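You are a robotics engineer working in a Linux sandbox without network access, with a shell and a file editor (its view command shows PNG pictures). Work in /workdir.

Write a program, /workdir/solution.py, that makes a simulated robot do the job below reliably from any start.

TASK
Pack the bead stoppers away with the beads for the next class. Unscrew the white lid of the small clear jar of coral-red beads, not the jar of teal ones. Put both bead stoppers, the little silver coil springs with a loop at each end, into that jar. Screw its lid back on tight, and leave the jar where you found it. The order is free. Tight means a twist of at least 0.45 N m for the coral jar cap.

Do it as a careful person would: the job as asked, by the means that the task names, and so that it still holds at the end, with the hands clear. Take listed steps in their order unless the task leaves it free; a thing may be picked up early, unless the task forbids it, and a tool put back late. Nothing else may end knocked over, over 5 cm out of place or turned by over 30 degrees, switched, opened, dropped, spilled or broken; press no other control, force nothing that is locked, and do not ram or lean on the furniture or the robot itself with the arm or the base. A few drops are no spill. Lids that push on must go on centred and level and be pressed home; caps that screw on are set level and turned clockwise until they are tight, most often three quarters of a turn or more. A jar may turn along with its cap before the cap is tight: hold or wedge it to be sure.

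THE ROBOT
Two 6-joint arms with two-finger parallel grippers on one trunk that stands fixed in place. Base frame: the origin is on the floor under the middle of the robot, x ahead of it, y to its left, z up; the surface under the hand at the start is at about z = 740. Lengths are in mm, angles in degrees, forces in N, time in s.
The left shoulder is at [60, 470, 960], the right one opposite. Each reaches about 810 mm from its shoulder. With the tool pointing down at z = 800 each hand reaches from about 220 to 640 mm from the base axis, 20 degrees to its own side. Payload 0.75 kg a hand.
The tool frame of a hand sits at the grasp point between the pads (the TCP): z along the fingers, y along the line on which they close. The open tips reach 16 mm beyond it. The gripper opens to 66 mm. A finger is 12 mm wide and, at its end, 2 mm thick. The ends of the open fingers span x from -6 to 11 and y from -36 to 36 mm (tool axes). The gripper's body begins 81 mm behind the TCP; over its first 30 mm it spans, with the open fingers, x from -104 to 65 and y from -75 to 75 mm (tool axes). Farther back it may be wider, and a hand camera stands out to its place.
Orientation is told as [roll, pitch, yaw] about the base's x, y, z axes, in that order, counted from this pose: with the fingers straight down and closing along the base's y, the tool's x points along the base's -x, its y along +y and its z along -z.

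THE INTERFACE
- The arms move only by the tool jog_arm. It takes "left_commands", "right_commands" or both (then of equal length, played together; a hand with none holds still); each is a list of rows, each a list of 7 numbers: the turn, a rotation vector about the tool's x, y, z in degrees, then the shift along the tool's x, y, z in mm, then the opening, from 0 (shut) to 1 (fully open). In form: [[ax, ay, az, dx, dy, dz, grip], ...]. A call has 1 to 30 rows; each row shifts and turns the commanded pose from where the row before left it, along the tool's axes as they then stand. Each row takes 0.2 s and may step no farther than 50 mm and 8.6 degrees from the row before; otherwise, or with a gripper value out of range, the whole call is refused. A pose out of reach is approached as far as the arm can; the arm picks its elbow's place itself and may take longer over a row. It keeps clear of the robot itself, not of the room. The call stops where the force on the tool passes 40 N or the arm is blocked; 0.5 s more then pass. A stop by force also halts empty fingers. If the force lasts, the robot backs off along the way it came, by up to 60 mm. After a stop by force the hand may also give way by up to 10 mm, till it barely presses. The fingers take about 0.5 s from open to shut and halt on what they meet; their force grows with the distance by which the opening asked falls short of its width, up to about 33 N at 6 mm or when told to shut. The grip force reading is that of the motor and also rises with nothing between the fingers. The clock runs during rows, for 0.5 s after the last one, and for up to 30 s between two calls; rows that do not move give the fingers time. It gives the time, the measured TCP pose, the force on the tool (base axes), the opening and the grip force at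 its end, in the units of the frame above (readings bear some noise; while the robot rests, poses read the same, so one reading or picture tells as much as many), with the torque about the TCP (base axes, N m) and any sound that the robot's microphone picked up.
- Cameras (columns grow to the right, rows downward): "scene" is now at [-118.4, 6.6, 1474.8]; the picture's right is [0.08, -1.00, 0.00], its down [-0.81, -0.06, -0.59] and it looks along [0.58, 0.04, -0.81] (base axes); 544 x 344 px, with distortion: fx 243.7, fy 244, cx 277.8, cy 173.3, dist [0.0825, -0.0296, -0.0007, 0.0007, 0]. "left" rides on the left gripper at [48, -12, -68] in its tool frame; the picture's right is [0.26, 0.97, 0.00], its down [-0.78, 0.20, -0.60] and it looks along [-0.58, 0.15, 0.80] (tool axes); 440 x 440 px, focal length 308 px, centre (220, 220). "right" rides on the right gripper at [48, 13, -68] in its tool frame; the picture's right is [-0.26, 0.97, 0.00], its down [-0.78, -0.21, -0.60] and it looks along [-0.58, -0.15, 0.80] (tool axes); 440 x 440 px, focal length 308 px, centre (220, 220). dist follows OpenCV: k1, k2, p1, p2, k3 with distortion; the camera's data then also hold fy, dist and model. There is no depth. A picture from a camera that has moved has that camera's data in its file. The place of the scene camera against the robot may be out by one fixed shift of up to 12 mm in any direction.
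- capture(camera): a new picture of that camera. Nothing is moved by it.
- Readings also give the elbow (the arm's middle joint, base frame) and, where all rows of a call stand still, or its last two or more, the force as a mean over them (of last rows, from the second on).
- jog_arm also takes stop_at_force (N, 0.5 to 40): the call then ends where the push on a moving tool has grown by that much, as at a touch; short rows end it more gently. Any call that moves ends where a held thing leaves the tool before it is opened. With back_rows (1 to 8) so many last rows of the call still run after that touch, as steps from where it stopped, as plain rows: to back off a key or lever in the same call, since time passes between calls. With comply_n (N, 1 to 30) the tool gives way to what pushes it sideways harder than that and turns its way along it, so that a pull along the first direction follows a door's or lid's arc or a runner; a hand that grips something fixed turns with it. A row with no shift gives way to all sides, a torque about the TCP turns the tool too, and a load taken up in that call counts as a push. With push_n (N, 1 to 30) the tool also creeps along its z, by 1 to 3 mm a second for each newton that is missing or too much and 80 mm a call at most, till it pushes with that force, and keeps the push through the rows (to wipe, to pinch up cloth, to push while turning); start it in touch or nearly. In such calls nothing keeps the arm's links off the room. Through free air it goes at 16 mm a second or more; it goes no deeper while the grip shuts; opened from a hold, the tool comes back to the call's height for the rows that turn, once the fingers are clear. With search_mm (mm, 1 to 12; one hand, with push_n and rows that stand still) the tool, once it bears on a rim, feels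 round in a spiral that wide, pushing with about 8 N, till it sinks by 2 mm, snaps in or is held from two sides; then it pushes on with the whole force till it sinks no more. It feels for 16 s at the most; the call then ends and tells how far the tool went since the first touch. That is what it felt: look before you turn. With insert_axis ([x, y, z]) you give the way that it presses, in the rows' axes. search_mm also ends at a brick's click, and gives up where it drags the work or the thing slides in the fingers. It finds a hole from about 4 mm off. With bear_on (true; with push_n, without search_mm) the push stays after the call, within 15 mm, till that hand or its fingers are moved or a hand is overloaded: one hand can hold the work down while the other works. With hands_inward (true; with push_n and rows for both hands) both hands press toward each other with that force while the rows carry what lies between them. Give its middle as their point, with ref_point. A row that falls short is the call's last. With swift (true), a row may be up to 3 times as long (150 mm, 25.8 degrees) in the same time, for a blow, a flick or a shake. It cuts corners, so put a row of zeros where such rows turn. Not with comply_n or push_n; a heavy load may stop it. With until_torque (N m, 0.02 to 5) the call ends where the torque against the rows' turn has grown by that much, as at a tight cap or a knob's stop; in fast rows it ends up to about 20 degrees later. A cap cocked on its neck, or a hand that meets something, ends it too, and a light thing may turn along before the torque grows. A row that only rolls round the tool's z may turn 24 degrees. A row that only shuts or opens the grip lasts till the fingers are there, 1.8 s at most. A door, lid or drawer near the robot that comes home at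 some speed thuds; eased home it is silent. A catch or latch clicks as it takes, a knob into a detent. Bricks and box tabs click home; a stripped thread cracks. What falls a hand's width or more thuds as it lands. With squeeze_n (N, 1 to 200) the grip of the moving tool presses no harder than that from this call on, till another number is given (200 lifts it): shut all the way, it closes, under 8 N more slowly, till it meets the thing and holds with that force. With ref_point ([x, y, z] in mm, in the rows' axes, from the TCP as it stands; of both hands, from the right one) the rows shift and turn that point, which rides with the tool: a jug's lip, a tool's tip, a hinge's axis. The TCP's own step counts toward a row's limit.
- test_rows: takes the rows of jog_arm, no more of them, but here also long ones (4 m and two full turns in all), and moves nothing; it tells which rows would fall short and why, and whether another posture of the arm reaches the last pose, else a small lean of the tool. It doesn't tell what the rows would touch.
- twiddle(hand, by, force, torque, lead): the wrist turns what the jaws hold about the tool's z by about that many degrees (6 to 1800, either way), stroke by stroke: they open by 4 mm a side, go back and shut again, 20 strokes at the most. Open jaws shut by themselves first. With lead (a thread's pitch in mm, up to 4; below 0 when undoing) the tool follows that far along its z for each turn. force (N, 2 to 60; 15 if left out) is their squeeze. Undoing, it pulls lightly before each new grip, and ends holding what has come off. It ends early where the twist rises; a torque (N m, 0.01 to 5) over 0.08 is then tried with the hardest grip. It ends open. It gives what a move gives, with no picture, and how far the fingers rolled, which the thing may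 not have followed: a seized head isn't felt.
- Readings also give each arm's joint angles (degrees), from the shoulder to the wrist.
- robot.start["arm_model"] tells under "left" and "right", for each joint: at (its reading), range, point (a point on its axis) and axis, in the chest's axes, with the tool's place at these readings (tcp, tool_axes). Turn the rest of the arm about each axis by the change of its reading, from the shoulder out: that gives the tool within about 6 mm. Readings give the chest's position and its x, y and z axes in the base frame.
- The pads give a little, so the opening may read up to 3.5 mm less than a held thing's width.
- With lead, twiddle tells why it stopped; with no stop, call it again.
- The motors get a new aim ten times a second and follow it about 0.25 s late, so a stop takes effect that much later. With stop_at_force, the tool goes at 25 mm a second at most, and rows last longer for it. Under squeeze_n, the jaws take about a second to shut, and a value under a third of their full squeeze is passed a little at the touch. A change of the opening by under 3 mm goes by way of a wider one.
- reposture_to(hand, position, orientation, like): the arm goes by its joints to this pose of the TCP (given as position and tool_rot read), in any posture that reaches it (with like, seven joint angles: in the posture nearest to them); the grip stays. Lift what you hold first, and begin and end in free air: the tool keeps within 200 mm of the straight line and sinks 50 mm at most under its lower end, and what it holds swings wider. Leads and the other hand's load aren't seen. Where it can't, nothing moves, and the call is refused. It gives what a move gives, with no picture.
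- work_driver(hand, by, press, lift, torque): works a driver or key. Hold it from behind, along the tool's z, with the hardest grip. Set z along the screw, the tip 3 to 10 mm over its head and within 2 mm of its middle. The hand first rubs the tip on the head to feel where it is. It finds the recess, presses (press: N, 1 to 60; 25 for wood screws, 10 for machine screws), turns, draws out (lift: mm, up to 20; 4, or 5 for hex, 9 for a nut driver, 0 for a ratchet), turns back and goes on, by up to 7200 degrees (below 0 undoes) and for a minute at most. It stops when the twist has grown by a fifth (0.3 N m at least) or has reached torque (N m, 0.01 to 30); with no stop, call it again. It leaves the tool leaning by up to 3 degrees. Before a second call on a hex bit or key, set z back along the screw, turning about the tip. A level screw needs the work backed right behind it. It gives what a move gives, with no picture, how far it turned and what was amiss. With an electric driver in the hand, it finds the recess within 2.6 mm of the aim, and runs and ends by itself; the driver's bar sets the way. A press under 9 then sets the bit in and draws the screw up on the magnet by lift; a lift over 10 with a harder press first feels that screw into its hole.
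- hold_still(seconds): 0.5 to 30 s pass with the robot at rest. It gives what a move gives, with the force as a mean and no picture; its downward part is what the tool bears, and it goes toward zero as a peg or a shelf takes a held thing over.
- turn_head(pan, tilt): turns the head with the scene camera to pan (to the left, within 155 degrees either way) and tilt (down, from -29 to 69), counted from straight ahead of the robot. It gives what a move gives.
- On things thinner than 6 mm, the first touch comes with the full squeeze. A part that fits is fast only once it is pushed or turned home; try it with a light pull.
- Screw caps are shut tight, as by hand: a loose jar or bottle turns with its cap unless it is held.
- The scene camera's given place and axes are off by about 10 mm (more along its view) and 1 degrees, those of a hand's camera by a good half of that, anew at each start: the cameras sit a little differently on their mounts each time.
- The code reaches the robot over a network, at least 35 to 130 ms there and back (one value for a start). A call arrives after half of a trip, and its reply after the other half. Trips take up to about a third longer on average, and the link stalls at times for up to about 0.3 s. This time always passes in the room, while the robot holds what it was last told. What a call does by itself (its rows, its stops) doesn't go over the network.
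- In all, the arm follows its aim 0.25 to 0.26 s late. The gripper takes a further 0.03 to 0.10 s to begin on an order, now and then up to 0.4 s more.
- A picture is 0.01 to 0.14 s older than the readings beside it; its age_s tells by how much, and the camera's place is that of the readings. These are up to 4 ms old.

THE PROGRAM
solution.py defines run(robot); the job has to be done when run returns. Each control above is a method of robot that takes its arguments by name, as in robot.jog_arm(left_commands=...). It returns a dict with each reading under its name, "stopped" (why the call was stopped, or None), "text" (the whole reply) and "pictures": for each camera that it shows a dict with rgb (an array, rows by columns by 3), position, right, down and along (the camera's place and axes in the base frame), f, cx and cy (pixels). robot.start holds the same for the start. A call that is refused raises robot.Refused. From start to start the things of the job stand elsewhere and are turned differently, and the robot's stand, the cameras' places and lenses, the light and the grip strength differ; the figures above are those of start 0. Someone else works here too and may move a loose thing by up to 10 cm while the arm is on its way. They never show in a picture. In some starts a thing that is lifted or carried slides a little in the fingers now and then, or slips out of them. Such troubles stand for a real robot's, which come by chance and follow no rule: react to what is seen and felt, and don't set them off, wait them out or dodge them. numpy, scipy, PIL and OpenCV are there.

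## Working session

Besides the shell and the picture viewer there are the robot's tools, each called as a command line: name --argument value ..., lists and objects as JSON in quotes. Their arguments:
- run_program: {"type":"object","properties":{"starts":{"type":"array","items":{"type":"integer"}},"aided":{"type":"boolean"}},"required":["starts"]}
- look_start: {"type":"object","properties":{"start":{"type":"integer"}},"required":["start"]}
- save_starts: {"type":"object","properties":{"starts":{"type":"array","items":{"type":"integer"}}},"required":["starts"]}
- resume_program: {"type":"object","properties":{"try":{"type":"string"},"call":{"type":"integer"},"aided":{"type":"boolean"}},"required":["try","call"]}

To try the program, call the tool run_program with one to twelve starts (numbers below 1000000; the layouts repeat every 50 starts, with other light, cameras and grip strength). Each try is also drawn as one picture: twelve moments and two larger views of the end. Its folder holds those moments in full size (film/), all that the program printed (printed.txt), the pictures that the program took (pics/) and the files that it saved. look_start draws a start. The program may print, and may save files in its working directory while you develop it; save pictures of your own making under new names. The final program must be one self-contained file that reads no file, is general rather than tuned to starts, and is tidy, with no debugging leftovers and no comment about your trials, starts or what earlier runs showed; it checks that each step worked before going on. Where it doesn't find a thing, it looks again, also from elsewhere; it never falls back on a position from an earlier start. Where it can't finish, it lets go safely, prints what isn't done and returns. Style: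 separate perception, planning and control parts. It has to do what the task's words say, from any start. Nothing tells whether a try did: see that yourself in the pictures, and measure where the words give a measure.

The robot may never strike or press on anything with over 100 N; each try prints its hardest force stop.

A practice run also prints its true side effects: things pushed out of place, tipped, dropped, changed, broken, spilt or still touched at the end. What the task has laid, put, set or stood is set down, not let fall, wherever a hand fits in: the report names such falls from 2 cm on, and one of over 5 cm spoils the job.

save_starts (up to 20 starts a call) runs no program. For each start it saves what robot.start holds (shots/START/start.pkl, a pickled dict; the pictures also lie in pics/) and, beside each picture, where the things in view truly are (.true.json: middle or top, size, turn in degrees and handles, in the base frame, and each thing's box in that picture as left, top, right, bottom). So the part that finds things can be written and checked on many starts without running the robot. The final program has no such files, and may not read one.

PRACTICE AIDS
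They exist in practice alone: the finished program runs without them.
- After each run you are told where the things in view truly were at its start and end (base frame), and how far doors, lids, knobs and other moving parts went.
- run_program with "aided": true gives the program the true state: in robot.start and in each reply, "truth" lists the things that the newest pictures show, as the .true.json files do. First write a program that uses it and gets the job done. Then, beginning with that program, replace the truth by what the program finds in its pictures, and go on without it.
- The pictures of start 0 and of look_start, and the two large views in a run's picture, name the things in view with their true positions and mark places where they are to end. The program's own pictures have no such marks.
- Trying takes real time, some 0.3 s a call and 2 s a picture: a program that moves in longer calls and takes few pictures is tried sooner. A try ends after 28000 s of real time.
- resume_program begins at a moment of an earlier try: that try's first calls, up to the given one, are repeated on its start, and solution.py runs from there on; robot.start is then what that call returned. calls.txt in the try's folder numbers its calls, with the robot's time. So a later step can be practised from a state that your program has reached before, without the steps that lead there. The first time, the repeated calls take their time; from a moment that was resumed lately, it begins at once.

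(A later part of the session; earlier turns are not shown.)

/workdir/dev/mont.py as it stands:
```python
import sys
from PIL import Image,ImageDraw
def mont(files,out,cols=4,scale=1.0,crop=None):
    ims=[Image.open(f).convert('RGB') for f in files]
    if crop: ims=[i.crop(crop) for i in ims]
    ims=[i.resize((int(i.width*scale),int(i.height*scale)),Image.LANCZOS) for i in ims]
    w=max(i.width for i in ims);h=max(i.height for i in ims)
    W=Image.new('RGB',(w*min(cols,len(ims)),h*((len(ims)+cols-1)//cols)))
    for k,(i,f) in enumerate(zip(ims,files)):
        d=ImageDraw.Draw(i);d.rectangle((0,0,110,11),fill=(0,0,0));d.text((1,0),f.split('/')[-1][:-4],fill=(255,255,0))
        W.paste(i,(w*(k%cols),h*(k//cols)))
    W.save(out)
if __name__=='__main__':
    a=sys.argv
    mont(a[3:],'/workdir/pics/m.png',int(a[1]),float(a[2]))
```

View /workdir/pics/m.png

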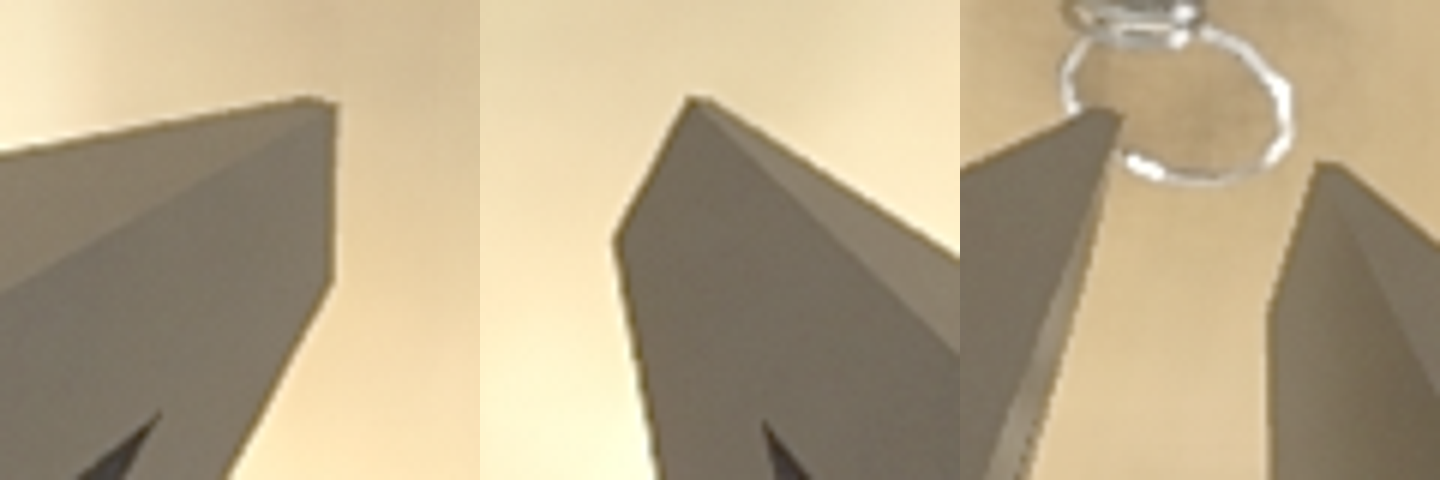

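```bash
cd /workdir; cat > dev/fingerfit.py <<'E'
import pickle,numpy as np,cv2,json
from scipy.spatial.transform import Rotation as Rot
from scipy.optimize import least_squares
from scipy.ndimage import map_coordinates
R0=np.diag([-1.,1,-1])
D=[]
for s in range(40):
    st=pickle.load(open(f'/workdir/shots/{s}/start.pkl','rb'))
    for side in ('left','right'):
        R=Rot.from_euler('xyz',st[side+'_tool_rot'],degrees=True).as_matrix()@R0
        c=st['pictures'][side]
        D.append(dict(s=s,side=side,p=R.T@(c['position']-st[side+'_position']),A=R.T@np.array([c['right'],c['down'],c['along']]).T,f=c['f'],rgb=c['rgb'],w=66.))
print(set(d['f'] for d in D))
def corners(d):
    g=cv2.GaussianBlur(d['rgb'].max(2).astype(np.float32),(0,0),0.7)
    m=(g<110).astype(np.uint8)
    m=cv2.morphologyEx(m,cv2.MORPH_OPEN,np.ones((3,3)))
    cs,_=cv2.findContours(m,cv2.RETR_EXTERNAL,cv2.CHAIN_APPROX_NONE)
    out=[]
    for c in cs:
        if cv2.contourArea(c)>8000:
            out.append(cv2.approxPolyDP(c,2.0,True)[:,0])
    return out
def proj(P,p,A,f):
    q=(P-p)@A
    return 220+f*q[...,:2]/q[...,2:]
if __name__=='__main__':
  for d in D[:6]:
    print(d['side'],[o.tolist() for o in corners(d)])
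    print(proj(np.array([[8.5,-33,16],[-3.5,-33,16],[8.5,33,16],[-3.5,33,16]]),d['p'],d['A'],d['f']).round())
E
python3 dev/fingerfit.py | cut -c1-600
```

```text
{307.6}
left [[[320, 202], [307, 227], [337, 383], [325, 385], [267, 380], [268, 383], [302, 400], [303, 407], [281, 413], [277, 406], [274, 406], [270, 419], [277, 417], [278, 420], [271, 425], [265, 421], [257, 424], [257, 430], [254, 425], [244, 426], [244, 430], [248, 432], [244, 436], [247, 436], [247, 439], [251, 439], [251, 435], [255, 439], [338, 439], [343, 434], [345, 439], [438, 439], [426, 404], [439, 399], [439, 395], [421, 394], [417, 391], [375, 309], [378, 309], [439, 382], [439, 275]], [[103, 152], [0, 170], [0, 378], [103, 185]]]
[[113. 136.]
 [111. 173.]
 [326. 187.]
 [310. 217.]]
right [[[129, 171], [0, 238], [0, 318], [33, 319], [39, 316], [31, 307], [41, 312], [42, 307], [37, 300], [89, 248], [50, 321], [44, 322], [47, 325], [34, 352], [20, 399], [17, 401], [0, 390], [0, 439], [106, 439], [98, 438], [96, 435], [136, 216], [142, 223], [144, 217], [148, 219], [164, 249], [169, 252], [152, 213], [145, 214], [146, 209], [137, 212], [140, 193]], [[323, 123], [323, 150], [369, 235], [368, 239], [362, 241], [362, 246], [368, 252], [368, 241], [372, 241], [439, 363], [439, 129]]]
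[[113. 188.]
 [129. 218.]
 [328. 135.]
 [330. 172.]]
left [[[439, 246], [336, 189], [327, 187], [314, 213], [354, 400], [263, 387], [262, 384], [269, 377], [271, 367], [282, 354], [289, 352], [290, 348], [262, 352], [239, 364], [228, 364], [220, 359], [204, 365], [177, 368], [174, 359], [172, 372], [156, 381], [148, 439], [439, 439], [439, 386], [427, 366], [436, 359], [437, 350], [427, 351], [429, 356], [426, 359], [422, 357], [408, 333], [409, 326], [405, 326], [378, 279], [380, 277], [422, 320], [419, 324], [426, 327], [434, 335], [433, 338], [439, 338]], [[105, 132], [0, 142], [0, 363], [43, 282], [50, 279], [48, 273], [106, 164]]]
[[116. 137.]
 [114. 173.]
 [328. 188.]
 [312. 218.]]
right [[[0, 231], [0, 439], [80, 439], [91, 388], [140, 377], [179, 378], [181, 385], [175, 387], [178, 392], [171, 398], [170, 416], [181, 423], [189, 417], [192, 405], [188, 389], [193, 385], [187, 383], [187, 378], [209, 368], [259, 359], [278, 360], [282, 369], [280, 374], [286, 375], [284, 391], [289, 404], [302, 405], [307, 401], [303, 380], [297, 374], [310, 370], [311, 357], [292, 358], [286, 344], [275, 353], [199, 366], [184, 365], [182, 363], [189, 359], [184, 357], [168, 370], [94, 382], [92, 380], [101, 334], [104, 331], [108, 332], [112, 318], [105, 314], [110, 310], [106, 306], 
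[[110. 188.]
 [127. 218.]
 [326. 136.]
 [329. 173.]]
left [[[319, 195], [308, 216], [340, 381], [338, 384], [290, 381], [288, 383], [343, 407], [350, 439], [439, 439], [439, 435], [434, 437], [430, 432], [420, 399], [423, 394], [434, 389], [420, 389], [415, 385], [402, 355], [403, 349], [398, 347], [362, 280], [364, 276], [419, 336], [419, 340], [439, 349], [439, 265]], [[128, 148], [0, 171], [0, 439], [13, 417], [127, 175]]]
[[111. 131.]
 [109. 169.]
 [327. 184.]
 [310. 214.]]
right [[[118, 191], [0, 258], [0, 340], [13, 336], [30, 320], [30, 316], [66, 276], [78, 267], [49, 323], [44, 326], [41, 339], [24, 371], [8, 421], [5, 425], [0, 423], [0, 439], [86, 439], [128, 209]], [[306, 144], [308, 170], [358, 276], [358, 281], [344, 289], [337, 299], [354, 288], [362, 288], [430, 425], [429, 428], [381, 422], [364, 430], [362, 439], [439, 439], [439, 164]]]
[[110. 191.]
 [127. 221.]
 [330. 137.]
 [332. 175.]]
```

```bash
cd /workdir; cat > dev/fingerfit2.py <<'E'
from fingerfit import *
import itertools
def segs(th,w):
    xa,xc,t,ka,ky,kc,ki=th
    out=[]
    for sg in (-1,1):
        h=w/2
        a=np.array([xa,sg*(h+t),16]); a2=a+np.array([ka,sg*ky,-1])*22
        b=np.array([xa,sg*h,16]); c=np.array([xc,sg*h,16]); c2=c+np.array([-kc,sg*ki,-1])*35
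        out+=[(a2,a,sg),(b,c,sg),(c,c2,sg)]
    return out
T=np.linspace(.12,.88,10)
def samples(th,w,p,A,f):
    P=[];N=[]
    for a,b,sg in segs(th,w):
        u=proj(a+T[:,None]*(b-a),p,A,f); e=u[-1]-u[0]; e/=np.linalg.norm(e)
        P.append(u); N.append(np.tile(np.array([-e[1],e[0]])*sg,(len(T),1)))
    return np.vstack(P),np.vstack(N)
def smp(g,u): return map_coordinates(g,[u[...,1]-.5,u[...,0]-.5],order=1,mode='nearest')
th=np.array([8.0,-3.0,1.3,.25,.45,.25,.0])
def edges(g,u,n,r):
    o=np.arange(-r,r+.01,.25)
    pr=smp(g,u[:,None]+o[None,:,None]*n[:,None])
    d=pr[:,4:]-pr[:,:-4]; oo=o[2:-2]
    d=d*(pr[:,:-4]<170)
    k=d.argmax(1); 
    w=np.clip(d-.5*d.max(1,keepdims=True),0,None)*(abs(oo[None]-oo[k][:,None])<2)
    off=(w*oo).sum(1)/(w.sum(1)+1e-9)
    ok=(d.max(1)>15)&(u>3).all(1)&(u<437).all(1)
    return u+off[:,None]*n,ok
for d in D:
    d['g']=d['rgb'].astype(np.float32).mean(2)
    gb=cv2.GaussianBlur((d['g']<90).astype(np.float32),(0,0),2)
    best=None
    G=np.array(list(itertools.product(np.arange(-14,15,1.),repeat=3)))
    P3=np.vstack([a+T[::3,None]*(b-a) for a,b,_ in segs(th,66)])
    u0,n=samples(th,66,d['p'],d['A'],d['f']); n=n.reshape(6,10,2)[:,::3].reshape(-1,2)
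    u=proj(P3[None]-G[:,None],d['p'],d['A'],d['f'])
    sc=(smp(gb,u-3*n)-smp(gb,u+3*n)).mean(1)
    d['x']=np.r_[G[sc.argmax()],0,0,0]; d['sc']=sc.max()
def cam(d,x): return d['p']+x[:3],Rot.from_rotvec(x[3:],degrees=True).as_matrix()@d['A']
def res(th,d,x):
    u,n=samples(th,66,*cam(d,x),d['f'])
    return ((u-d['e'])*n).sum(1)*d['ok']
from scipy.sparse import lil_matrix
for it,r in enumerate([10,6,4,3,3]):
    for d in D:
        u,n=samples(th,66,*cam(d,d['x']),d['f']); d['e'],d['ok']=edges(d['g'],u,n,r)
    def F(v):
        return np.concatenate([np.r_[res(v[:7],d,v[7+6*i:13+6*i])/.3,v[7+6*i:10+6*i]/4,v[10+6*i:13+6*i]/.4] for i,d in enumerate(D)])
    S=lil_matrix((66*len(D),7+6*len(D)));S[:,:7]=1
    for i in range(len(D)): S[66*i:66*i+66,7+6*i:13+6*i]=1
    o=least_squares(F,np.r_[th,np.concatenate([d['x'] for d in D])],jac_sparsity=S,loss='soft_l1',x_scale='jac',max_nfev=25)
    th=o.x[:7]
    for i,d in enumerate(D): d['x']=o.x[7+6*i:13+6*i]
    X=np.array([d['x'] for d in D])
    print(th.round(3),np.median([np.abs(res(th,d,d['x'])).mean() for d in D]),X.mean(0).round(2),X.std(0).round(2))
print(np.abs(X).max(0)); print([round(np.abs(res(th,d,d['x'])).mean(),2) for d in D])
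print(np.mean([res(th,d,d['x']) for d in D],0).reshape(6,10).round(2))
print('given',np.array([d['p'] for d in D[::2]]).std(0),'true',np.array([d['p']+d['x'][:3] for d in D[::2]]).std(0))
pickle.dump([(d['s'],d['side'],*cam(d,d['x'])) for d in D],open('/workdir/dev/cams.pkl','wb'))
E
cd dev; time python3 fingerfit2.py
```

```text
{307.6}
[ 7.881 -2.107  1.443  0.217  0.398  0.321  0.08 ] 0.1484758524085173 [-0.43 -0.11 -0.9   0.02 -0.1   0.03] [4.88 3.18 6.34 0.32 0.28 0.39]
[ 7.772 -1.985  2.196  0.214  0.403  0.341  0.09 ] 0.10724871245333614 [-0.32 -0.07 -0.94  0.03 -0.07  0.04] [4.9  3.11 6.35 0.4  0.39 0.38]
[ 7.769 -1.963  2.271  0.215  0.404  0.343  0.091] 0.10429800751280253 [-0.3  -0.09 -0.94  0.03 -0.07  0.04] [4.88 3.11 6.35 0.4  0.39 0.38]
[ 7.783 -1.957  2.25   0.214  0.406  0.343  0.091] 0.1049367152052943 [-0.3  -0.09 -0.93  0.03 -0.07  0.04] [4.88 3.11 6.36 0.39 0.39 0.38]
[ 7.796 -1.945  2.244  0.214  0.407  0.342  0.091] 0.10516574132728304 [-0.29 -0.09 -0.93  0.03 -0.07  0.04] [4.88 3.11 6.36 0.39 0.39 0.38]
[13.46910936  8.2544467  18.45604938  1.7701737   1.20617554  1.26623263]
[np.float64(0.1), np.float64(0.15), np.float64(0.1), np.float64(0.09), np.float64(0.12), np.float64(0.12), np.float64(0.11), np.float64(0.11), np.float64(0.12), np.float64(0.08), np.float64(0.09), np.float64(0.12), np.float64(0.12), np.float64(0.12), np.float64(0.13), np.float64(0.1), np.float64(0.1), np.float64(0.09), np.float64(0.09), np.float64(0.08), np.float64(0.12), np.float64(0.13), np.float64(0.09), np.float64(0.08), np.float64(0.08), np.float64(0.07), np.float64(0.08), np.float64(0.12), np.float64(0.09), np.float64(0.08), np.float64(0.13), np.float64(0.1), np.float64(0.1), np.float64(0.11), np.float64(0.1), np.float64(0.11), np.float64(0.17), np.float64(0.08), np.float64(0.16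), np.float64(0.1), np.float64(0.11), np.float64(0.18), np.float64(0.14), np.float64(0.09), np.float64(0.11), np.float64(0.12), np.float64(0.08), np.float64(0.15), np.float64(0.14), np.float64(0.1), np.float64(0.08), np.float64(0.22), np.float64(0.13), np.float64(0.09), np.float64(0.1), np.float64(0.15), np.float64(0.09), np.float64(0.12), np.float64(0.08), np.float64(0.14), np.float64(0.11), np.float64(0.07), np.float64(0.13), np.float64(0.22), np.float64(0.17), np.float64(0.07), np.float64(0.1), np.float64(0.11), np.float64(0.08), np.float64(0.14), np.float64(0.13), np.float64(0.1), np.float64(0.11), np.float64(0.1), np.float64(0.11), np.float64(0.14), np.float64(0.08), np.float64(0.09), np.float64(0.08), np.float64(0.1)]
[[-0.03 -0.02  0.    0.   -0.01 -0.02  0.02  0.01  0.01 -0.01]
 [ 0.05  0.04  0.05  0.03  0.   -0.01 -0.01 -0.03 -0.04 -0.06]
 [-0.04 -0.04 -0.02 -0.02  0.03  0.02  0.02  0.01 -0.02 -0.02]
 [ 0.03  0.01 -0.01 -0.01 -0.01  0.   -0.   -0.   -0.01  0.01]
 [ 0.05  0.04  0.02  0.01 -0.   -0.   -0.01 -0.02 -0.04 -0.05]
 [-0.02  0.01  0.01 -0.   -0.   -0.01 -0.04 -0.02  0.01 -0.03]]
given [1.00611473 0.75062165 1.08381972] true [4.32191659 2.92693693 5.4813227 ]
real	0m22.074s
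user	0m21.992s
sys	0m0.272s
```

```bash
cd /workdir/dev; cat > pnp.py <<'E'
import pickle,json,numpy as np
from scipy.spatial.transform import Rotation as Rot
from scipy.optimize import least_squares
R0=np.diag([-1.,1,-1])
np.set_printoptions(suppress=True,linewidth=200)
cams={(s,side):(p,A) for s,side,p,A in pickle.load(open('cams.pkl','rb'))}
use=('ring','pendant','bangle','stopper','repair dish','jar cap')
a=np.linspace(0,2*np.pi,48)
def solve(things,tp,TR,p,A):
    T=[t for t in things if 'box' in t and any(u in t['name'] for u in use) and min(t['box'])>1 and max(t['box'])<438]
    def F(x):
        R=Rot.from_rotvec(x[3:],degrees=True).as_matrix()@TR
        cp=tp+x[:3]+R@p; CA=R@A; out=[]
        for t in T:
            c=np.array(t['centre']); r=t['size'][0]/2
            if 'stopper' in t['name']: r=1
            if 'dish' in t['name']: c=c+[0,0,11]
            P=c+r*np.c_[np.cos(a),np.sin(a),0*a]
            q=(P-cp)@CA; u=220+307.6*q[:,:2]/q[:,2:]
            b=np.array(t['box'],float)
            out+=list((u.min(0)+u.max(0))/2-(b[:2]+b[2:])/2)
        return np.r_[out,x[:3]/30,x[3:]/10]
    o=least_squares(F,np.zeros(6),loss='soft_l1')
    return o.x,len(T),np.abs(o.fun[:-6]).mean() if T else 0
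if __name__=='__main__':
  for side in('left','right'):
   for s in range(16):
    st=pickle.load(open(f'../shots/{s}/start.pkl','rb'))
    TR=Rot.from_euler('xyz',st[side+'_tool_rot'],degrees=True).as_matrix()@R0
    x,n,e=solve(json.load(open(f'../shots/{s}/pics/000_{side}.true.json'))['things'],np.array(st[side+'_position']),TR,*cams[s,side])
    if n>=5: print(s,side,x.round(1),n,round(e,1))
E
python3 pnp.py
```

```text
0 left [ 9.7  4.1 -2.9  2.5 -0.5  2.2] 6 0.2
1 left [ 0.1 -1.5 -1.4 -2.  -0.1  2.5] 6 0.3
3 left [-7.2 -1.8  3.3 -5.   3.3 -3.3] 7 0.9
5 left [ 1.9 -2.3  4.1 -1.   0.3  2.8] 6 0.3
6 left [ 7.1  3.2  3.   0.6  2.  -1.8] 5 0.3
7 left [9.8 6.4 8.8 1.  2.8 0. ] 7 1.5
9 left [ 6.5 -0.   1.1  0.3 -1.5 -4.6] 5 0.2
10 left [ 2.2  0.3 -3.7 -0.3  0.3  2.1] 5 0.2
11 left [ 6.  -2.5  3.8 -0.5 -0.4  0.5] 5 0.3
12 left [ 3.   8.6  2.  -1.1  3.6  3.9] 5 0.2
13 left [ 2.9  2.1 -2.1  2.1 -1.   0.7] 6 0.5
0 right [-7.4  6.8 24.   0.9 -0.1 -1.8] 5 0.5
3 right [-5.3  5.1  7.9  5.8  3.1 -0.9] 6 0.3
5 right [ 2.  -4.8 -5.8  0.5  0.1 -2.1] 6 1.1
```

```bash
cd /workdir; cat > dev/probe_lib.py <<'E'
import numpy as np, pickle
from scipy.spatial.transform import Rotation as Rot
np.set_printoptions(suppress=True,linewidth=200,precision=1)
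R0=np.diag([-1.,1,-1])
def rpy(r): return Rot.from_euler('xyz',r,degrees=True).as_matrix()@R0
def rot(v): return Rot.from_rotvec(v,degrees=True).as_matrix()
def rv(R): return Rot.from_matrix(R).as_rotvec(degrees=True)
class Kin:
    def __init__(s,start,side):
        m=start['arm_model'][side]; c=np.array(start['chest position']); C=np.array(start['chest axes']).T
        s.idx=[i for i,r in enumerate(m['range']) if r[1]>r[0]]
        s.at=np.array(m['at'])[s.idx]; s.rng=np.array(m['range'])[s.idx]
        s.pt=np.array(m['point'])[s.idx]@C.T+c; s.ax=np.array(m['axis'])[s.idx]@C.T; s.ax/=np.linalg.norm(s.ax,axis=1)[:,None]
        s.p0=C@m['tcp']+c; s.R0=Rot.from_matrix(C@np.array(m['tool_axes']).T).as_matrix()
    def fk(s,q,jac=False):
        R=np.eye(3);t=np.zeros(3);P=[];A=[]
        for a,p,d in zip(s.ax,s.pt,q-s.at):
            P.append(R@p+t);A.append(R@a);Q=rot(a*d); t=t+R@(p-Q@p);R=R@Q
        p=R@s.p0+t
        if jac: return p,R@s.R0,np.vstack([np.radians(np.cross(A,p-np.array(P))).T,np.array(A).T*3])
        return p,R@s.R0
    def ik(s,p,R,q):
        q=np.array(q,float)
        for i in range(60):
            pp,RR,J=s.fk(q,True); e=np.r_[p-pp,3*rv(R@RR.T)]
            if np.abs(e).max()<.01: break
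            d=J.T@np.linalg.solve(J@J.T+.02*np.eye(6),e); q=q+d*min(1,15/np.abs(d).max())
        return q,np.abs(e).max()
class Arm:
    def __init__(s,robot,side):
        s.r=robot; s.side=side; s.k=Kin(robot.start,side); s.last=robot.start
        s.p=np.array(robot.start[side+'_position']); s.R=rpy(robot.start[side+'_tool_rot']); s.g=1.0
    @property
    def q(s): return np.array(s.last[s.side+'_joint angles'])[s.k.idx]
    def read(s): return np.array(s.last[s.side+'_position']),rpy(s.last[s.side+'_tool_rot'])
    def play(s,poses,g=None,**k):
        s.g=s.g if g is None else g
        rows=[]
        for p,R in poses:
            rows.append([float(v) for v in [*rv(s.R.T@R),*(s.R.T@(p-s.p)),s.g]]); s.p,s.R=p,R
        for i in range(0,len(rows),30): r=s.r.jog_arm(**{s.side+'_commands':rows[i:i+30]},**k)
        s.last=r; s.show(); return r
    def show(s):
        r=s.last;q,Q=s.read()
        print(s.side[0],'cmd',s.p,'err',(q-s.p),rv(Q@s.R.T),'F',r[s.side+'_ft_force'],r[s.side+'_ft_torque'],'q',s.q,'dq',np.round(s.q-s.k.ik(s.p,s.R,s.q)[0],1),r['stopped'],r['time'],r[s.side+'_opening'])
    def go(s,p,R,g=None,step=30,**k):
        p=np.array(p,float); v=rv(R@s.R.T)
        n=max(1,int(np.ceil(max(np.linalg.norm(p-s.p)/step,np.linalg.norm(v)/7))))
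        return s.play([(s.p+(p-s.p)*t,rot(v*t)@s.R) for t in np.arange(1,n+1)/n],g,**k)
    def goj(s,p,R,seed,g=None):
        q0=s.k.ik(s.p,s.R,s.q)[0]; q1,e=s.k.ik(np.array(p,float),R,seed); print('ik',q1,e)
        n=int(np.abs(q1-q0).max()/3.5)+1
        return s.play([s.k.fk(q0+(q1-q0)*t) for t in np.arange(1,n+1)/n],g)
def truth(r,name): return [t for t in r['truth'] if t['name']==name]
E
cp dev/probe_lib.py solution.py; cat >> solution.py <<'E'
def run(robot):
    L=Arm(robot,'left');Rr=Arm(robot,'right')
    log=[]
    def cap(c):
        r=robot.capture(camera=c); log.append((r,L.last,Rr.last)); return r
    J=np.array(truth(robot.start,'coral bead jar')[0]['centre'])
    Rr.go(J+[-10,-30,200],R0);cap('right')
    a=np.degrees(np.arctan2(J[1]-470,J[0]-60))
    Rs=rpy([0,-90,a]); d=Rs[:,2]
    L.goj(J-d*150+[0,0,120],rpy([0,-30,a]),[-a,30,80,0,40,0]);cap('left')
    L.goj(J-d*130+[0,0,60],Rs,[-a,30,100,0,-50,0]);cap('left')
    L.go(J-d*100+[0,0,-4],Rs);cap('left');cap('scene')
    L.go(J-d*65+[0,0,-4],Rs);cap('left');cap('right')
    Rr.go(J+[0,0,120],R0);cap('right');cap('left')
    L.go(J-d*65+[0,0,20],Rs);cap('left')
    pickle.dump(log,open('log.pkl','wb'))
E
```

```text
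(no output)
```

run_program --starts '[0,8]' --aided true

```text
start 0: the program ran to its end; ended at 18 s after 18 calls; force stops 0; side effects: none; picture: runs/005_start0/film.png
truly, at the start (base frame, mm): coral bead jar middle [350.0, -150.0, 836.0], turned -90.0 degrees; spring bead stopper middle [418.0, 144.0, 745.0], turned 5.0 degrees; spring bead stopper middle [439.0, 37.0, 745.0], turned -92.0 degrees; coral jar cap middle [350.0, -150.0, 869.0], turned -90.0 degrees; acrylic block middle [350.0, -150.0, 770.0], turned -90.0 degrees; silver band ring middle [500.0, 50.0, 742.0], turned -90.0 degrees; silver signet ring middle [500.0, 10.0, 744.0], turned -90.0 degrees; repair dish middle [540.0, 160.0, 752.0], turned -90.0 degrees; silver bangle middle [570.0, 30.0, 743.0], turned -90.0 degrees; round resin pendant middle [530.0, -110.0, 742.0], turned -90.0 degrees; oval resin pendant middle [530.0, -170.0, 742.0], turned -90.0 degrees; bead dish middle [515.0, 310.0, 757.0], turned -90.0 degrees
truly, at the end (base frame, mm): coral bead jar middle [350.0, -150.0, 836.0], turned -90.0 degrees; spring bead stopper middle [439.0, 37.0, 745.0], turned -92.0 degrees; coral jar cap middle [350.0, -150.0, 869.0], turned -90.0 degrees; acrylic block middle [350.0, -150.0, 770.0], turned -90.0 degrees; silver signet ring middle [500.0, 10.0, 744.0], turned -90.0 degrees; round resin pendant middle [530.0, -110.0, 742.0], turned -90.0 degrees; oval resin pendant middle [530.0, -170.0, 742.0], turned -90.0 degrees; silver bangle middle [570.0, 30.0, 743.0], turned -90.0 degrees; repair dish middle [540.0, 160.0, 752.0], turned -90.0 degrees; hand mirror middle [585.0, -315.0, 746.0], turned 0.0 degrees; lamp timer key middle [760.0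, -160.0, 826.0], slid to -0.0 (shut 0.0, open 2.0)
truly, parts that move: cleaner start key slides from 0 (shut) to 2 (open) mm: -0 at the start, -0 to -0 on the way, -0 at the end; lamp timer key slides from 0 (shut) to 2 (open) mm: -0 at the start, -0 to -0 on the way, -0 at the end
r cmd [ 340. -180. 1036.] err [0.1 0.5 4.6] [ 0.2  0.1 -0.1] F [2.9, 4.1, 6.9] [-0.33, 0.24, -0.04] q [45.9  8.6 82.8  0.2 88.6 46. ] dq [-0.1  0.1 -1.   0.2  0.9  0.1] None 1.4 65.9
ik [64.9 18.3 90.6  0.  41.2 -0. ] 0.0004007536195933153
l cmd [286.4 -14.1 956. ] err [1.3 0.1 8.7] [-0.6 -0.4  0.5] F [1.3, -1.7, 6.5] [0.39, 0.13, 0.0] q [64.9 17.5 90.2 -0.4 41.5  0.6] dq [-0.  -0.8 -0.4 -0.4  0.3  0.6] None 5.7 65.8
ik [ 64.9  36.3 118.2   0.  -64.4  -0. ] 3.061166042073182e-05
l cmd [294.9 -32.2 896. ] err [ 1.1 -2.5  8.8] [-0.6 -0.5 -0.1] F [1.3, -5.1, 6.4] [0.33, 0.19, 0.08] q [ 64.9  35.4 117.8   0.  -64.   -0.2] dq [-0.  -0.9 -0.4 -0.   0.4 -0.2] None 13.2 65.8
l cmd [307.6 -59.4 832. ] err [-0.1  1.   6.5] [ 0.1 -0.1 -0.1] F [-3.3, 8.8, 9.6] [0.4, 0.17, 0.02] q [ 64.9  48.6 108.   -0.1 -66.5  -0.2] dq [-0.  -1.2  0.8 -0.1  0.4 -0.2] None 14.5 65.8
l cmd [322.5 -91.1 832. ] err [0.7 0.6 6.8] [-0.3 -0.4  0. ] F [-6.2, 11.5, 8.7] [-0.31, -0.19, -0.03] q [ 64.8  51.7  98.9  -0.2 -61.   -0.2] dq [-0.1 -1.   0.5 -0.2  0.  -0.2] None 15.7 65.8
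r cmd [ 350. -150.  956.] err [ 1.6 -0.5  7.1] [ 0.7 -0.2 -0.1] F [2.3, 1.2, 5.8] [-0.32, 0.27, 0.02] q [47.5 15.7 87.8  0.3 75.9 47.5] dq [-0.3 -0.6 -0.4  0.3  0.4 -0.3] None 17.0 65.9
l cmd [322.5 -91.1 856. ] err [  0.8   1.3 -15.8] [ 1.3  0.3 -0.1] F [4.9, -10.7, -14.3] [-0.32, -0.19, -0.01] q [ 64.8  50.5  99.6  -0.2 -58.8  -0.2] dq [-0.1  1.7 -0.5 -0.2  0.1 -0.2] None 18.0 65.8

start 8: the program ran to its end; ended at 17 s after 17 calls; force stops 0; side effects: none; picture: runs/005_start8/film.png
truly, at the start (base frame, mm): coral bead jar middle [450.0, -200.0, 836.0], turned -90.0 degrees; spring bead stopper middle [368.0, 5.0, 745.0], turned -147.0 degrees; spring bead stopper middle [539.0, 114.0, 745.0], turned -126.0 degrees; coral jar cap middle [450.0, -200.0, 869.0], turned -90.0 degrees; acrylic block middle [450.0, -200.0, 770.0], turned -90.0 degrees
truly, at the end (base frame, mm): coral bead jar middle [450.0, -200.0, 836.0], turned -90.0 degrees; coral jar cap middle [450.0, -200.0, 869.0], turned -90.0 degrees; acrylic block middle [450.0, -200.0, 770.0], turned -90.0 degrees; round resin pendant middle [630.0, -160.0, 742.0], turned -90.0 degrees; oval resin pendant middle [630.0, -220.0, 742.0], turned -90.0 degrees; tool drawer middle [504.0, 42.0, 637.0], slid to 0.0 (shut 0.0, open 340.0); silver bangle middle [670.0, -20.0, 743.0], turned -90.0 degrees; repair dish middle [640.0, 110.0, 752.0], turned -90.0 degrees; hand mirror middle [685.0, -365.0, 746.0], turned 0.0 degrees; packing drawer middle [504.0, -487.0, 637.0], slid to 0.0 (shut 0.0, open 340.0); lamp timer key middle [860.0, -210.0, 826.0], slid to -0.0 (shut 0.0, open 2.0)
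truly, parts that move: tool drawer slides from 0 (shut) to 340 (open) mm: 0 at the start, 0 to 0 on the way, 0 at the end; cleaner start key slides from 0 (shut) to 2 (open) mm: -0 at the start, -0 to -0 on the way, -0 at the end; packing drawer slides from 0 (shut) to 340 (open) mm: 0 at the start, 0 to 0 on the way, 0 at the end; lamp timer key slides from 0 (shut) to 2 (open) mm: -0 at the start, -0 to -0 on the way, -0 at the end
r cmd [ 440. -230. 1036.] err [-2.5 -2.2  3.8] [-0.1  0.1 -0.2] F [-13.9, -8.4, -4.5] [-0.23, 0.3, -0.06] q [32.2 17.4 70.4  0.  92.3 32.4] dq [-0.1 -0.7  0.2 -0.   0.5  0.2] None 1.4 66.0
ik [59.8 36.8 59.9  0.  53.3 -0.1] 0.0049968613436238716
l cmd [374.5 -70.4 956. ] err [-1.9 -0.6  7.5] [-0.1  0.  -0.1] F [1.6, -4.0, 5.5] [0.39, 0.14, 0.05] q [60.  36.5 59.   0.  54.4  0.1] dq [ 0.2 -0.3 -0.9 -0.   1.1  0.2] None 5.7 66.0
ik [ 59.8  45.4  95.3  -0.  -50.6  -0. ] 0.0007693942274613619
l cmd [384.6 -87.6 896. ] err [ 0.5 -2.5  9.3] [-0.4 -0.1 -0.2] F [1.9, -5.0, 4.3] [0.31, 0.27, 0.12] q [ 59.8  44.5  94.9  -0.2 -49.8   0.2] dq [ 0.  -0.9 -0.4 -0.2  0.8  0.2] None 12.4 66.0
l cmd [ 399.7 -113.6  832. ] err [-2.1  2.1  3.8] [ 0.3  0.3 -0.2] F [-7.1, 13.1, 9.3] [0.16, 0.09, -0.07] q [ 59.8  57.4  83.8  -0.3 -50.9   0.2] dq [ 0.  -1.2  1.3 -0.3  0.1  0.2] None 13.7 66.0
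l cmd [ 417.3 -143.8  832. ] err [-1.5  0.8  5.2] [-0.  -0.  -0.2] F [-10.9, 17.4, 9.6] [-0.35, -0.13, 0.05] q [ 59.8  62.4  71.6  -0.4 -44.    0.3] dq [ 0.  -1.1  1.  -0.4  0.   0.3] None 14.8 66.0
r cmd [ 450. -200.  956.] err [ 3.2 -2.2  7.5] [ 0.3 -0.4 -0.1] F [3.4, 0.6, 5.8] [-0.24, 0.25, 0.09] q [34.2 24.2 74.5  0.1 80.7 34.3] dq [-0.5 -0.4 -0.9  0.1  0.7 -0.3] None 16.3 66.0
l cmd [ 417.3 -143.8  856. ] err [ -1.6   0.8 -23.2] [ 1.5  0.9 -0.3] F [10.0, -17.5, -13.8] [-0.32, -0.18, 0.02] q [ 59.8  62.2  71.8  -0.4 -42.1   0.3] dq [ 0.   2.3 -0.8 -0.4  0.4  0.3] None 17.3 66.0
```

```bash
cd /workdir/runs; ls 005_start0/pics/*.png | tr '\n' ' '; python3 /workdir/dev/mont.py 4 1 $(ls 005_start0/pics/*left.png | sed -n '2,5p') $(ls 005_start8/pics/*left.png | sed -n '3,5p')  $(ls 005_start0/pics/*right.png | tail -1)
```

```text
005_start0/pics/000_left.png 005_start0/pics/000_right.png 005_start0/pics/000_scene.png 005_start0/pics/002_right.png 005_start0/pics/005_left.png 005_start0/pics/009_left.png 005_start0/pics/011_left.png 005_start0/pics/012_scene.png 005_start0/pics/014_left.png 005_start0/pics/015_right.png 005_start0/pics/017_right.png 005_start0/pics/018_left.png 005_start0/pics/020_left.png 
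```

View /workdir/pics/m.png

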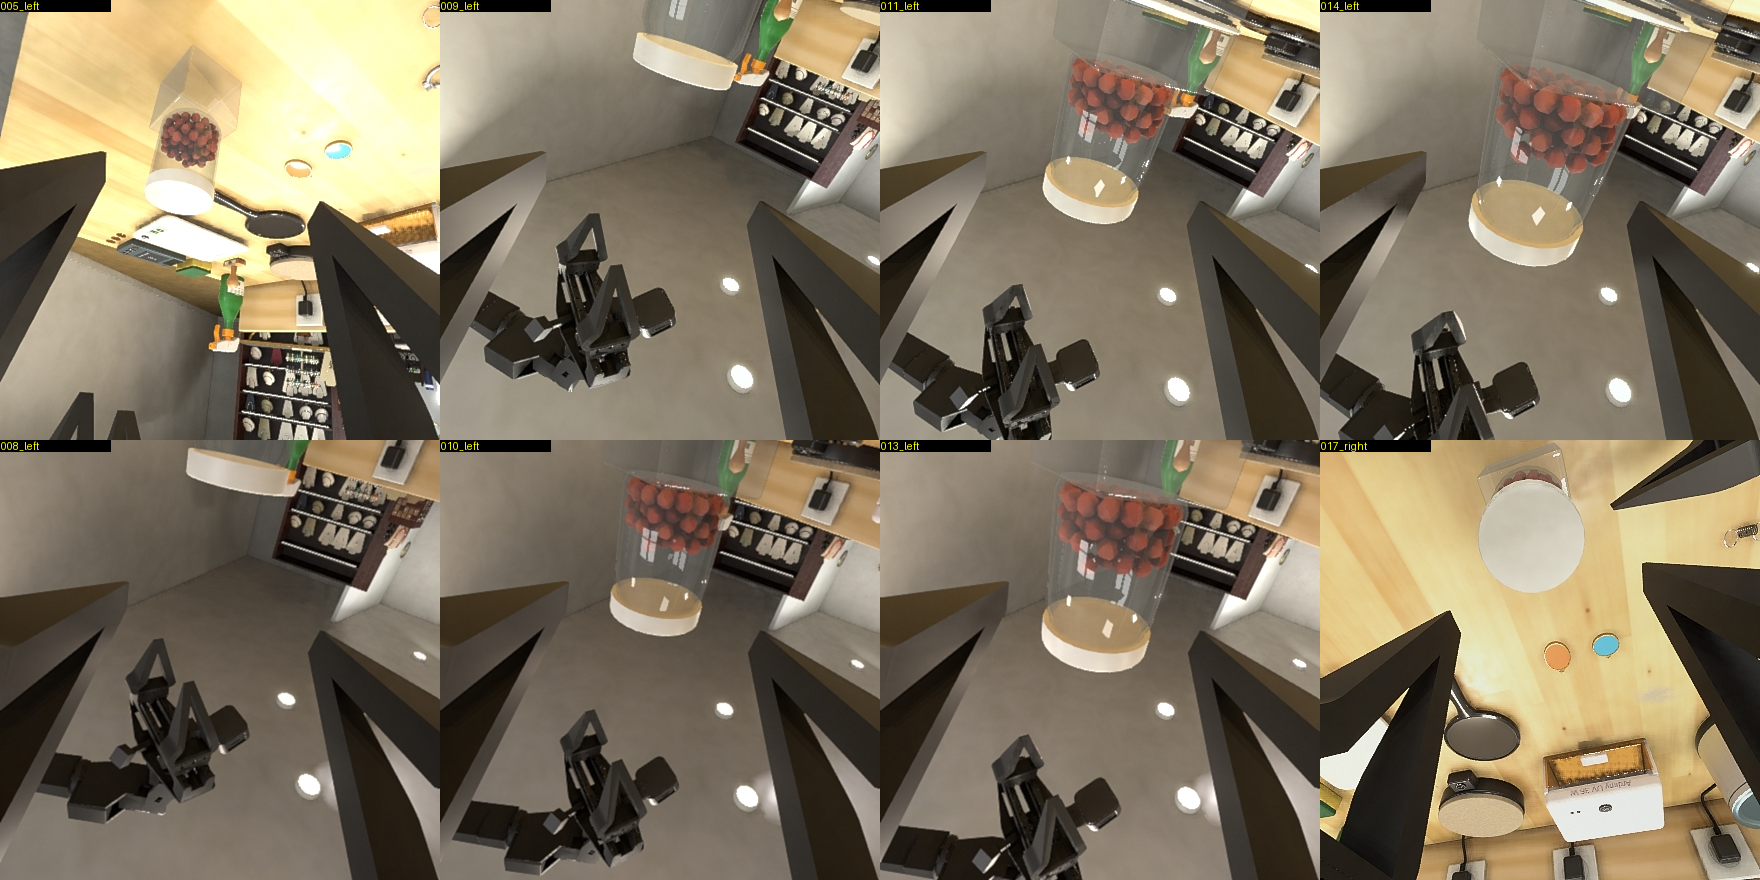

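```bash
cd /workdir; cp dev/probe_lib.py solution.py; cat >> solution.py <<'E'
def run(robot):
    L=Arm(robot,'left');Rr=Arm(robot,'right')
    Arm.show=lambda s:None
    out=[]
    def test(A,tag,fine=False):
        q0=A.k.ik(A.p,A.R,A.q)[0]; cur=q0.copy()
        def to(q):
            nonlocal cur
            n=int(np.abs(q-cur).max()/1.5)+1
            A.play([A.k.fk(cur+(q-cur)*t) for t in np.arange(1,n+1)/n]); cur=q
            return q-A.q
        amp=np.array([2,3,3,2.5,2.5,2.5])*np.array([1,1,-1,1,1,1])
        a=to(q0+amp); b=to(q0-amp); a2=to(q0+amp)
        out.append((tag,q0.round(0),(a2*np.sign(amp)).round(2),(b*np.sign(amp)).round(2)))
        if fine:
            for i in range(1,17):
                t=to(q0+amp*(1-i/10)); out.append(('  step',i,((A.q-q0)*np.sign(amp)).round(2),(t*np.sign(amp)).round(2)))
        to(q0)
    Rr.go([350,-200,1020],R0);test(Rr,'R1',True)
    Rr.go([450,-100,1020],R0);test(Rr,'R2')
    Rr.go([300,-350,900],R0);test(Rr,'R3')
    L.go([320,200,900],R0);test(L,'L1')
    L.go([480,70,900],R0);test(L,'L2')
    a=-60
    L.goj([430,-170,1000],rpy([0,-70,a]),[-a,50,40,0,20,0]);test(L,'L3')
    pickle.dump(out,open('out.pkl','wb'))
E
```

```text
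(no output)
```

run_program --starts '[0,58]'

```text
start 0: the program ran to its end; ended at 63 s after 46 calls; force stops 0; side effects: none; picture: runs/006_start0/film.png
truly, at the start (base frame, mm): coral bead jar middle [350.0, -150.0, 836.0], turned -90.0 degrees; spring bead stopper middle [418.0, 144.0, 745.0], turned 5.0 degrees; spring bead stopper middle [439.0, 37.0, 745.0], turned -92.0 degrees; coral jar cap middle [350.0, -150.0, 869.0], turned -90.0 degrees; acrylic block middle [350.0, -150.0, 770.0], turned -90.0 degrees; silver band ring middle [500.0, 50.0, 742.0], turned -90.0 degrees; silver signet ring middle [500.0, 10.0, 744.0], turned -90.0 degrees; repair dish middle [540.0, 160.0, 752.0], turned -90.0 degrees; silver bangle middle [570.0, 30.0, 743.0], turned -90.0 degrees; round resin pendant middle [530.0, -110.0, 742.0], turned -90.0 degrees; oval resin pendant middle [530.0, -170.0, 742.0], turned -90.0 degrees; bead dish middle [515.0, 310.0, 757.0], turned -90.0 degrees
truly, at the end (base frame, mm): coral bead jar middle [350.0, -150.0, 836.0], turned -90.0 degrees; spring bead stopper middle [418.0, 144.0, 745.0], turned 5.0 degrees; spring bead stopper middle [439.0, 37.0, 745.0], turned -92.0 degrees; coral jar cap middle [350.0, -150.0, 869.0], turned -90.0 degrees; acrylic block middle [350.0, -150.0, 770.0], turned -90.0 degrees; oval resin pendant middle [530.0, -170.0, 742.0], turned -90.0 degrees; round resin pendant middle [530.0, -110.0, 742.0], turned -90.0 degrees; silver signet ring middle [500.0, 10.0, 744.0], turned -90.0 degrees; hand mirror middle [585.0, -315.0, 746.0], turned 0.0 degrees; silver band ring middle [500.0, 50.0, 742.0], turned -90.0 degrees; silver bangle middle [570.0, 30.0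, 743.0], turned -90.0 degrees; bead scale middle [585.0, -510.0, 749.0], turned -90.0 degrees; coin middle [475.0, -655.0, 741.0], turned -90.0 degrees; lamp tray middle [765.0, -160.0, 759.0], slid to 0.0 (shut 0.0, open 100.0); cleaner start key middle [664.0, 94.0, 783.0], slid to -0.0 (shut 0.0, open 2.0); 10 dollar key middle [518.0, -654.0, 761.0], slid to -0.0 (shut 0.0, open 2.0)
truly, parts that move: lamp timer key slides from 0 (shut) to 2 (open) mm: -0 at the start, -0 to -0 on the way, -0 at the end; cleaner start key slides from 0 (shut) to 2 (open) mm: -0 at the start, -0 to -0 on the way, -0 at the end; cleaner lid turns from 0 (shut) to 100 (open) degrees: -0 at the start, -0 to -0 on the way, -0 at the end; lamp tray slides from 0 (shut) to 100 (open) mm: 0 at the start, 0 to 0 on the way, 0 at the end; 10 dollar key slides from 0 (shut) to 2 (open) mm: -0 at the start, -0 to -0 on the way, -0 at the end
ik [60.  46.  55.   0.3  9.  -0.3] 0.004797268186814487

start 58: the program ran to its end; ended at 61 s after 46 calls; force stops 0; side effects: none; picture: runs/006_start58/film.png
truly, at the start (base frame, mm): coral bead jar middle [450.0, -200.0, 836.0], turned -90.0 degrees; spring bead stopper middle [368.0, 5.0, 745.0], turned -147.0 degrees; spring bead stopper middle [539.0, 114.0, 745.0], turned -126.0 degrees; coral jar cap middle [450.0, -200.0, 869.0], turned -90.0 degrees; acrylic block middle [450.0, -200.0, 770.0], turned -90.0 degrees
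truly, at the end (base frame, mm): coral bead jar middle [450.0, -200.0, 836.0], turned -90.0 degrees; spring bead stopper middle [368.0, 5.0, 745.0], turned -147.0 degrees; spring bead stopper middle [539.0, 114.0, 745.0], turned -126.0 degrees; coral jar cap middle [450.0, -200.0, 869.0], turned -90.0 degrees; acrylic block middle [450.0, -200.0, 770.0], turned -90.0 degrees; round resin pendant middle [630.0, -160.0, 742.0], turned -90.0 degrees; oval resin pendant middle [630.0, -220.0, 742.0], turned -90.0 degrees; silver signet ring middle [600.0, -40.0, 744.0], turned -90.0 degrees; silver band ring middle [600.0, 0.0, 742.0], turned -90.0 degrees; packing drawer middle [504.0, -487.0, 637.0], slid to 0.0 (shut 0.0, open 340.0); silver bangle middle [670.0, -20.0, 743.0], turned -90.0 degrees; tool drawer middle [504.0, 42.0, 637.0], slid to 0.0 (shut 0.0, open 340.0); hand mirror middle [685.0, -365.0, 746.0], turned 0.0 degrees; repair dish middle [640.0, 110.0, 752.0], turned -90.0 degrees; cleaner start key middle [764.0, 44.0, 783.0], slid to -0.0 (shut 0.0, open 2.0)
truly, parts that move: tool drawer slides from 0 (shut) to 340 (open) mm: 0 at the start, 0 to 0 on the way, 0 at the end; cleaner start key slides from 0 (shut) to 2 (open) mm: -0 at the start, -0 to -0 on the way, -0 at the end; lamp timer key slides from 0 (shut) to 2 (open) mm: -0 at the start, -0 to -0 on the way, -0 at the end; cleaner lid turns from 0 (shut) to 100 (open) degrees: -0 at the start, -0 to -0 on the way, -0 at the end; packing drawer slides from 0 (shut) to 340 (open) mm: 0 at the start, 0 to 0 on the way, 0 at the end
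ik [60.  46.  55.   0.3  9.  -0.3] 0.004706707191719872
```

```bash
cd /workdir/runs; python3 -c "
import pickle,glob,numpy as np
np.set_printoptions(suppress=True,linewidth=200)
for k,f in enumerate(sorted(glob.glob('006*/out.pkl'))):
    print(f)
    for o in pickle.load(open(f,'rb')):
        if k==0 or o[0][0]!=' ': print(*o)
"
```

```text
006_start0/out.pkl
R1 [43.  7. 88.  0. 84. 43.] [0.14 0.51 0.35 0.23 0.18 0.39] [ 0.04 -1.19 -0.25 -0.67 -0.22  0.19]
  step 1 [1.86 2.49 2.85 2.27 2.52 2.11] [-0.06  0.21 -0.15 -0.02 -0.27  0.14]
  step 2 [1.46 2.49 2.85 2.37 2.32 1.71] [ 0.14 -0.09 -0.45 -0.37 -0.32  0.29]
  step 3 [1.46 2.49 2.75 2.17 2.22 1.71] [-0.06 -0.39 -0.65 -0.42 -0.47  0.04]
  step 4 [1.26 2.49 2.55 1.77 2.12 1.61] [-0.06 -0.69 -0.75 -0.27 -0.62 -0.11]
  step 5 [1.16 2.49 2.15 1.67 1.72 1.41] [-0.16 -0.99 -0.65 -0.42 -0.47 -0.16]
  step 6 [0.66 2.49 2.05 1.57 1.72 1.01] [ 0.14 -1.29 -0.85 -0.57 -0.72 -0.01]
  step 7 [0.56 2.49 1.65 1.17 1.32 1.01] [ 0.04 -1.59 -0.75 -0.42 -0.57 -0.26]
  step 8 [0.26 2.09 1.15 0.97 0.82 0.21] [ 0.14 -1.49 -0.55 -0.47 -0.32  0.29]
  step 9 [0.06 1.89 0.95 0.87 0.72 0.11] [ 0.14 -1.59 -0.65 -0.62 -0.47  0.14]
  step 10 [-0.04  1.59  0.65  0.27  0.42  0.01] [ 0.04 -1.59 -0.65 -0.27 -0.42 -0.01]
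  step 11 [-0.24  1.19  0.35  0.37  0.22 -0.19] [ 0.04 -1.49 -0.65 -0.62 -0.47 -0.06]
  step 12 [-0.54  0.89  0.05 -0.23 -0.08 -0.39] [ 0.14 -1.49 -0.65 -0.27 -0.42 -0.11]
  step 13 [-0.64  0.59 -0.35 -0.33 -0.38 -0.99] [ 0.04 -1.49 -0.55 -0.42 -0.37  0.24]
  step 14 [-0.84  0.49 -0.45 -0.33 -0.38 -1.29] [ 0.04 -1.69 -0.75 -0.67 -0.62  0.29]
  step 15 [-1.14 -0.11 -1.05 -0.53 -0.98 -1.49] [ 0.14 -1.39 -0.45 -0.72 -0.27  0.24]
  step 16 [-1.34 -0.11 -1.15 -0.83 -0.98 -1.59] [ 0.14 -1.69 -0.65 -0.67 -0.52  0.09]
R2 [ 43.  43.  31.   0. 106.  43.] [ 0.08 -0.21 -0.8   0.03 -0.46  0.15] [ 0.08 -3.21 -2.5  -0.57 -1.56 -0.25]
R3 [ 27.  -8. 131.   0.  57.  26.] [-0.05  0.78  0.48 -0.38  0.34  0.29] [-0.25 -0.82 -0.42 -1.18 -0.36  0.49]
L1 [ 46.  10. 109.   0.  61.  46.] [ 0.08  0.79  0.02  0.14 -0.13  0.32] [-0.22 -1.51 -0.78 -0.66 -0.33 -0.08]
L2 [44. 55. 31.  0. 93. 44.] [ 0.21 -0.27 -1.53 -0.16 -0.93  0.36] [-0.09 -2.47 -1.13 -0.46 -0.73 -0.34]
L3 [60. 46. 55.  0.  9. -0.] [ 0.05  0.2  -0.29  1.18 -0.35 -1.04] [-0.15 -2.7  -1.29  0.58 -1.05 -0.44]
006_start58/out.pkl
R1 [43.  7. 88.  0. 84. 43.] [0.04 0.83 0.78 0.33 0.37 0.3 ] [-0.36 -1.37 -0.52 -0.17 -0.33 -0.5 ]
R2 [ 43.  43.  31.   0. 106.  43.] [ 0.08 -0.47 -1.33  0.23 -0.83  0.15] [-0.12 -2.77 -1.83 -0.27 -1.23 -0.35]
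R3 [ 27.  -8. 131.   0.  57.  26.] [ 0.15  0.51  0.4  -0.18  0.43  0.4 ] [-0.35 -0.99 -0.9  -0.58 -0.77 -0.3 ]
L1 [ 46.  10. 109.   0.  61.  46.] [ 0.07  0.67  0.21 -0.06 -0.04  0.31] [-0.13 -1.33 -0.49 -0.66 -0.44  0.01]
L2 [44. 55. 31.  0. 93. 44.] [ 0.1  -0.4  -1.18 -0.17 -0.55  0.15] [-0.2  -3.1  -2.28 -0.47 -1.25 -0.45]
L3 [60. 46. 55.  0.  9. -0.] [ 0.05  0.08 -0.12  1.58 -0.07 -1.44] [-0.25 -2.62 -0.92  0.38 -0.57 -0.34]
```

```bash
cd /workdir/dev; cat > crops.py <<'E'
import pickle,json,numpy as np,cv2
tiles=[]
for s in range(40):
    st=pickle.load(open(f'../shots/{s}/start.pkl','rb'))
    im=st['pictures']['left']['rgb']
    for t in json.load(open(f'../shots/{s}/pics/000_left.true.json'))['things']:
        if 'box' in t and ('stopper' in t['name'] or ('signet' in t['name'] and s%4==0)):
            b=t['box'];c=((b[0]+b[2])/2,(b[1]+b[3])/2)
            tiles.append(cv2.resize(cv2.getRectSubPix(im,(56,56),c),(112,112),interpolation=cv2.INTER_CUBIC))
while len(tiles)%14: tiles.append(tiles[0]*0)
W=np.vstack([np.hstack(tiles[i:i+14]) for i in range(0,len(tiles),14)])
a=cv2.imread('../runs/004_start0/pics/010_left.png')[90:210,150:270,::-1];b=cv2.imread('../runs/004_start0/pics/028_left.png')[90:210,190:310,::-1]
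X=np.hstack([cv2.resize(x,(480,480),interpolation=cv2.INTER_CUBIC) for x in(a,b)]+[np.zeros((480,W.shape[1]-960,3),np.uint8)])
cv2.imwrite('../pics/m.png',np.vstack([W,X])[...,::-1])
E
python3 crops.py
```

```text
(no output)
```

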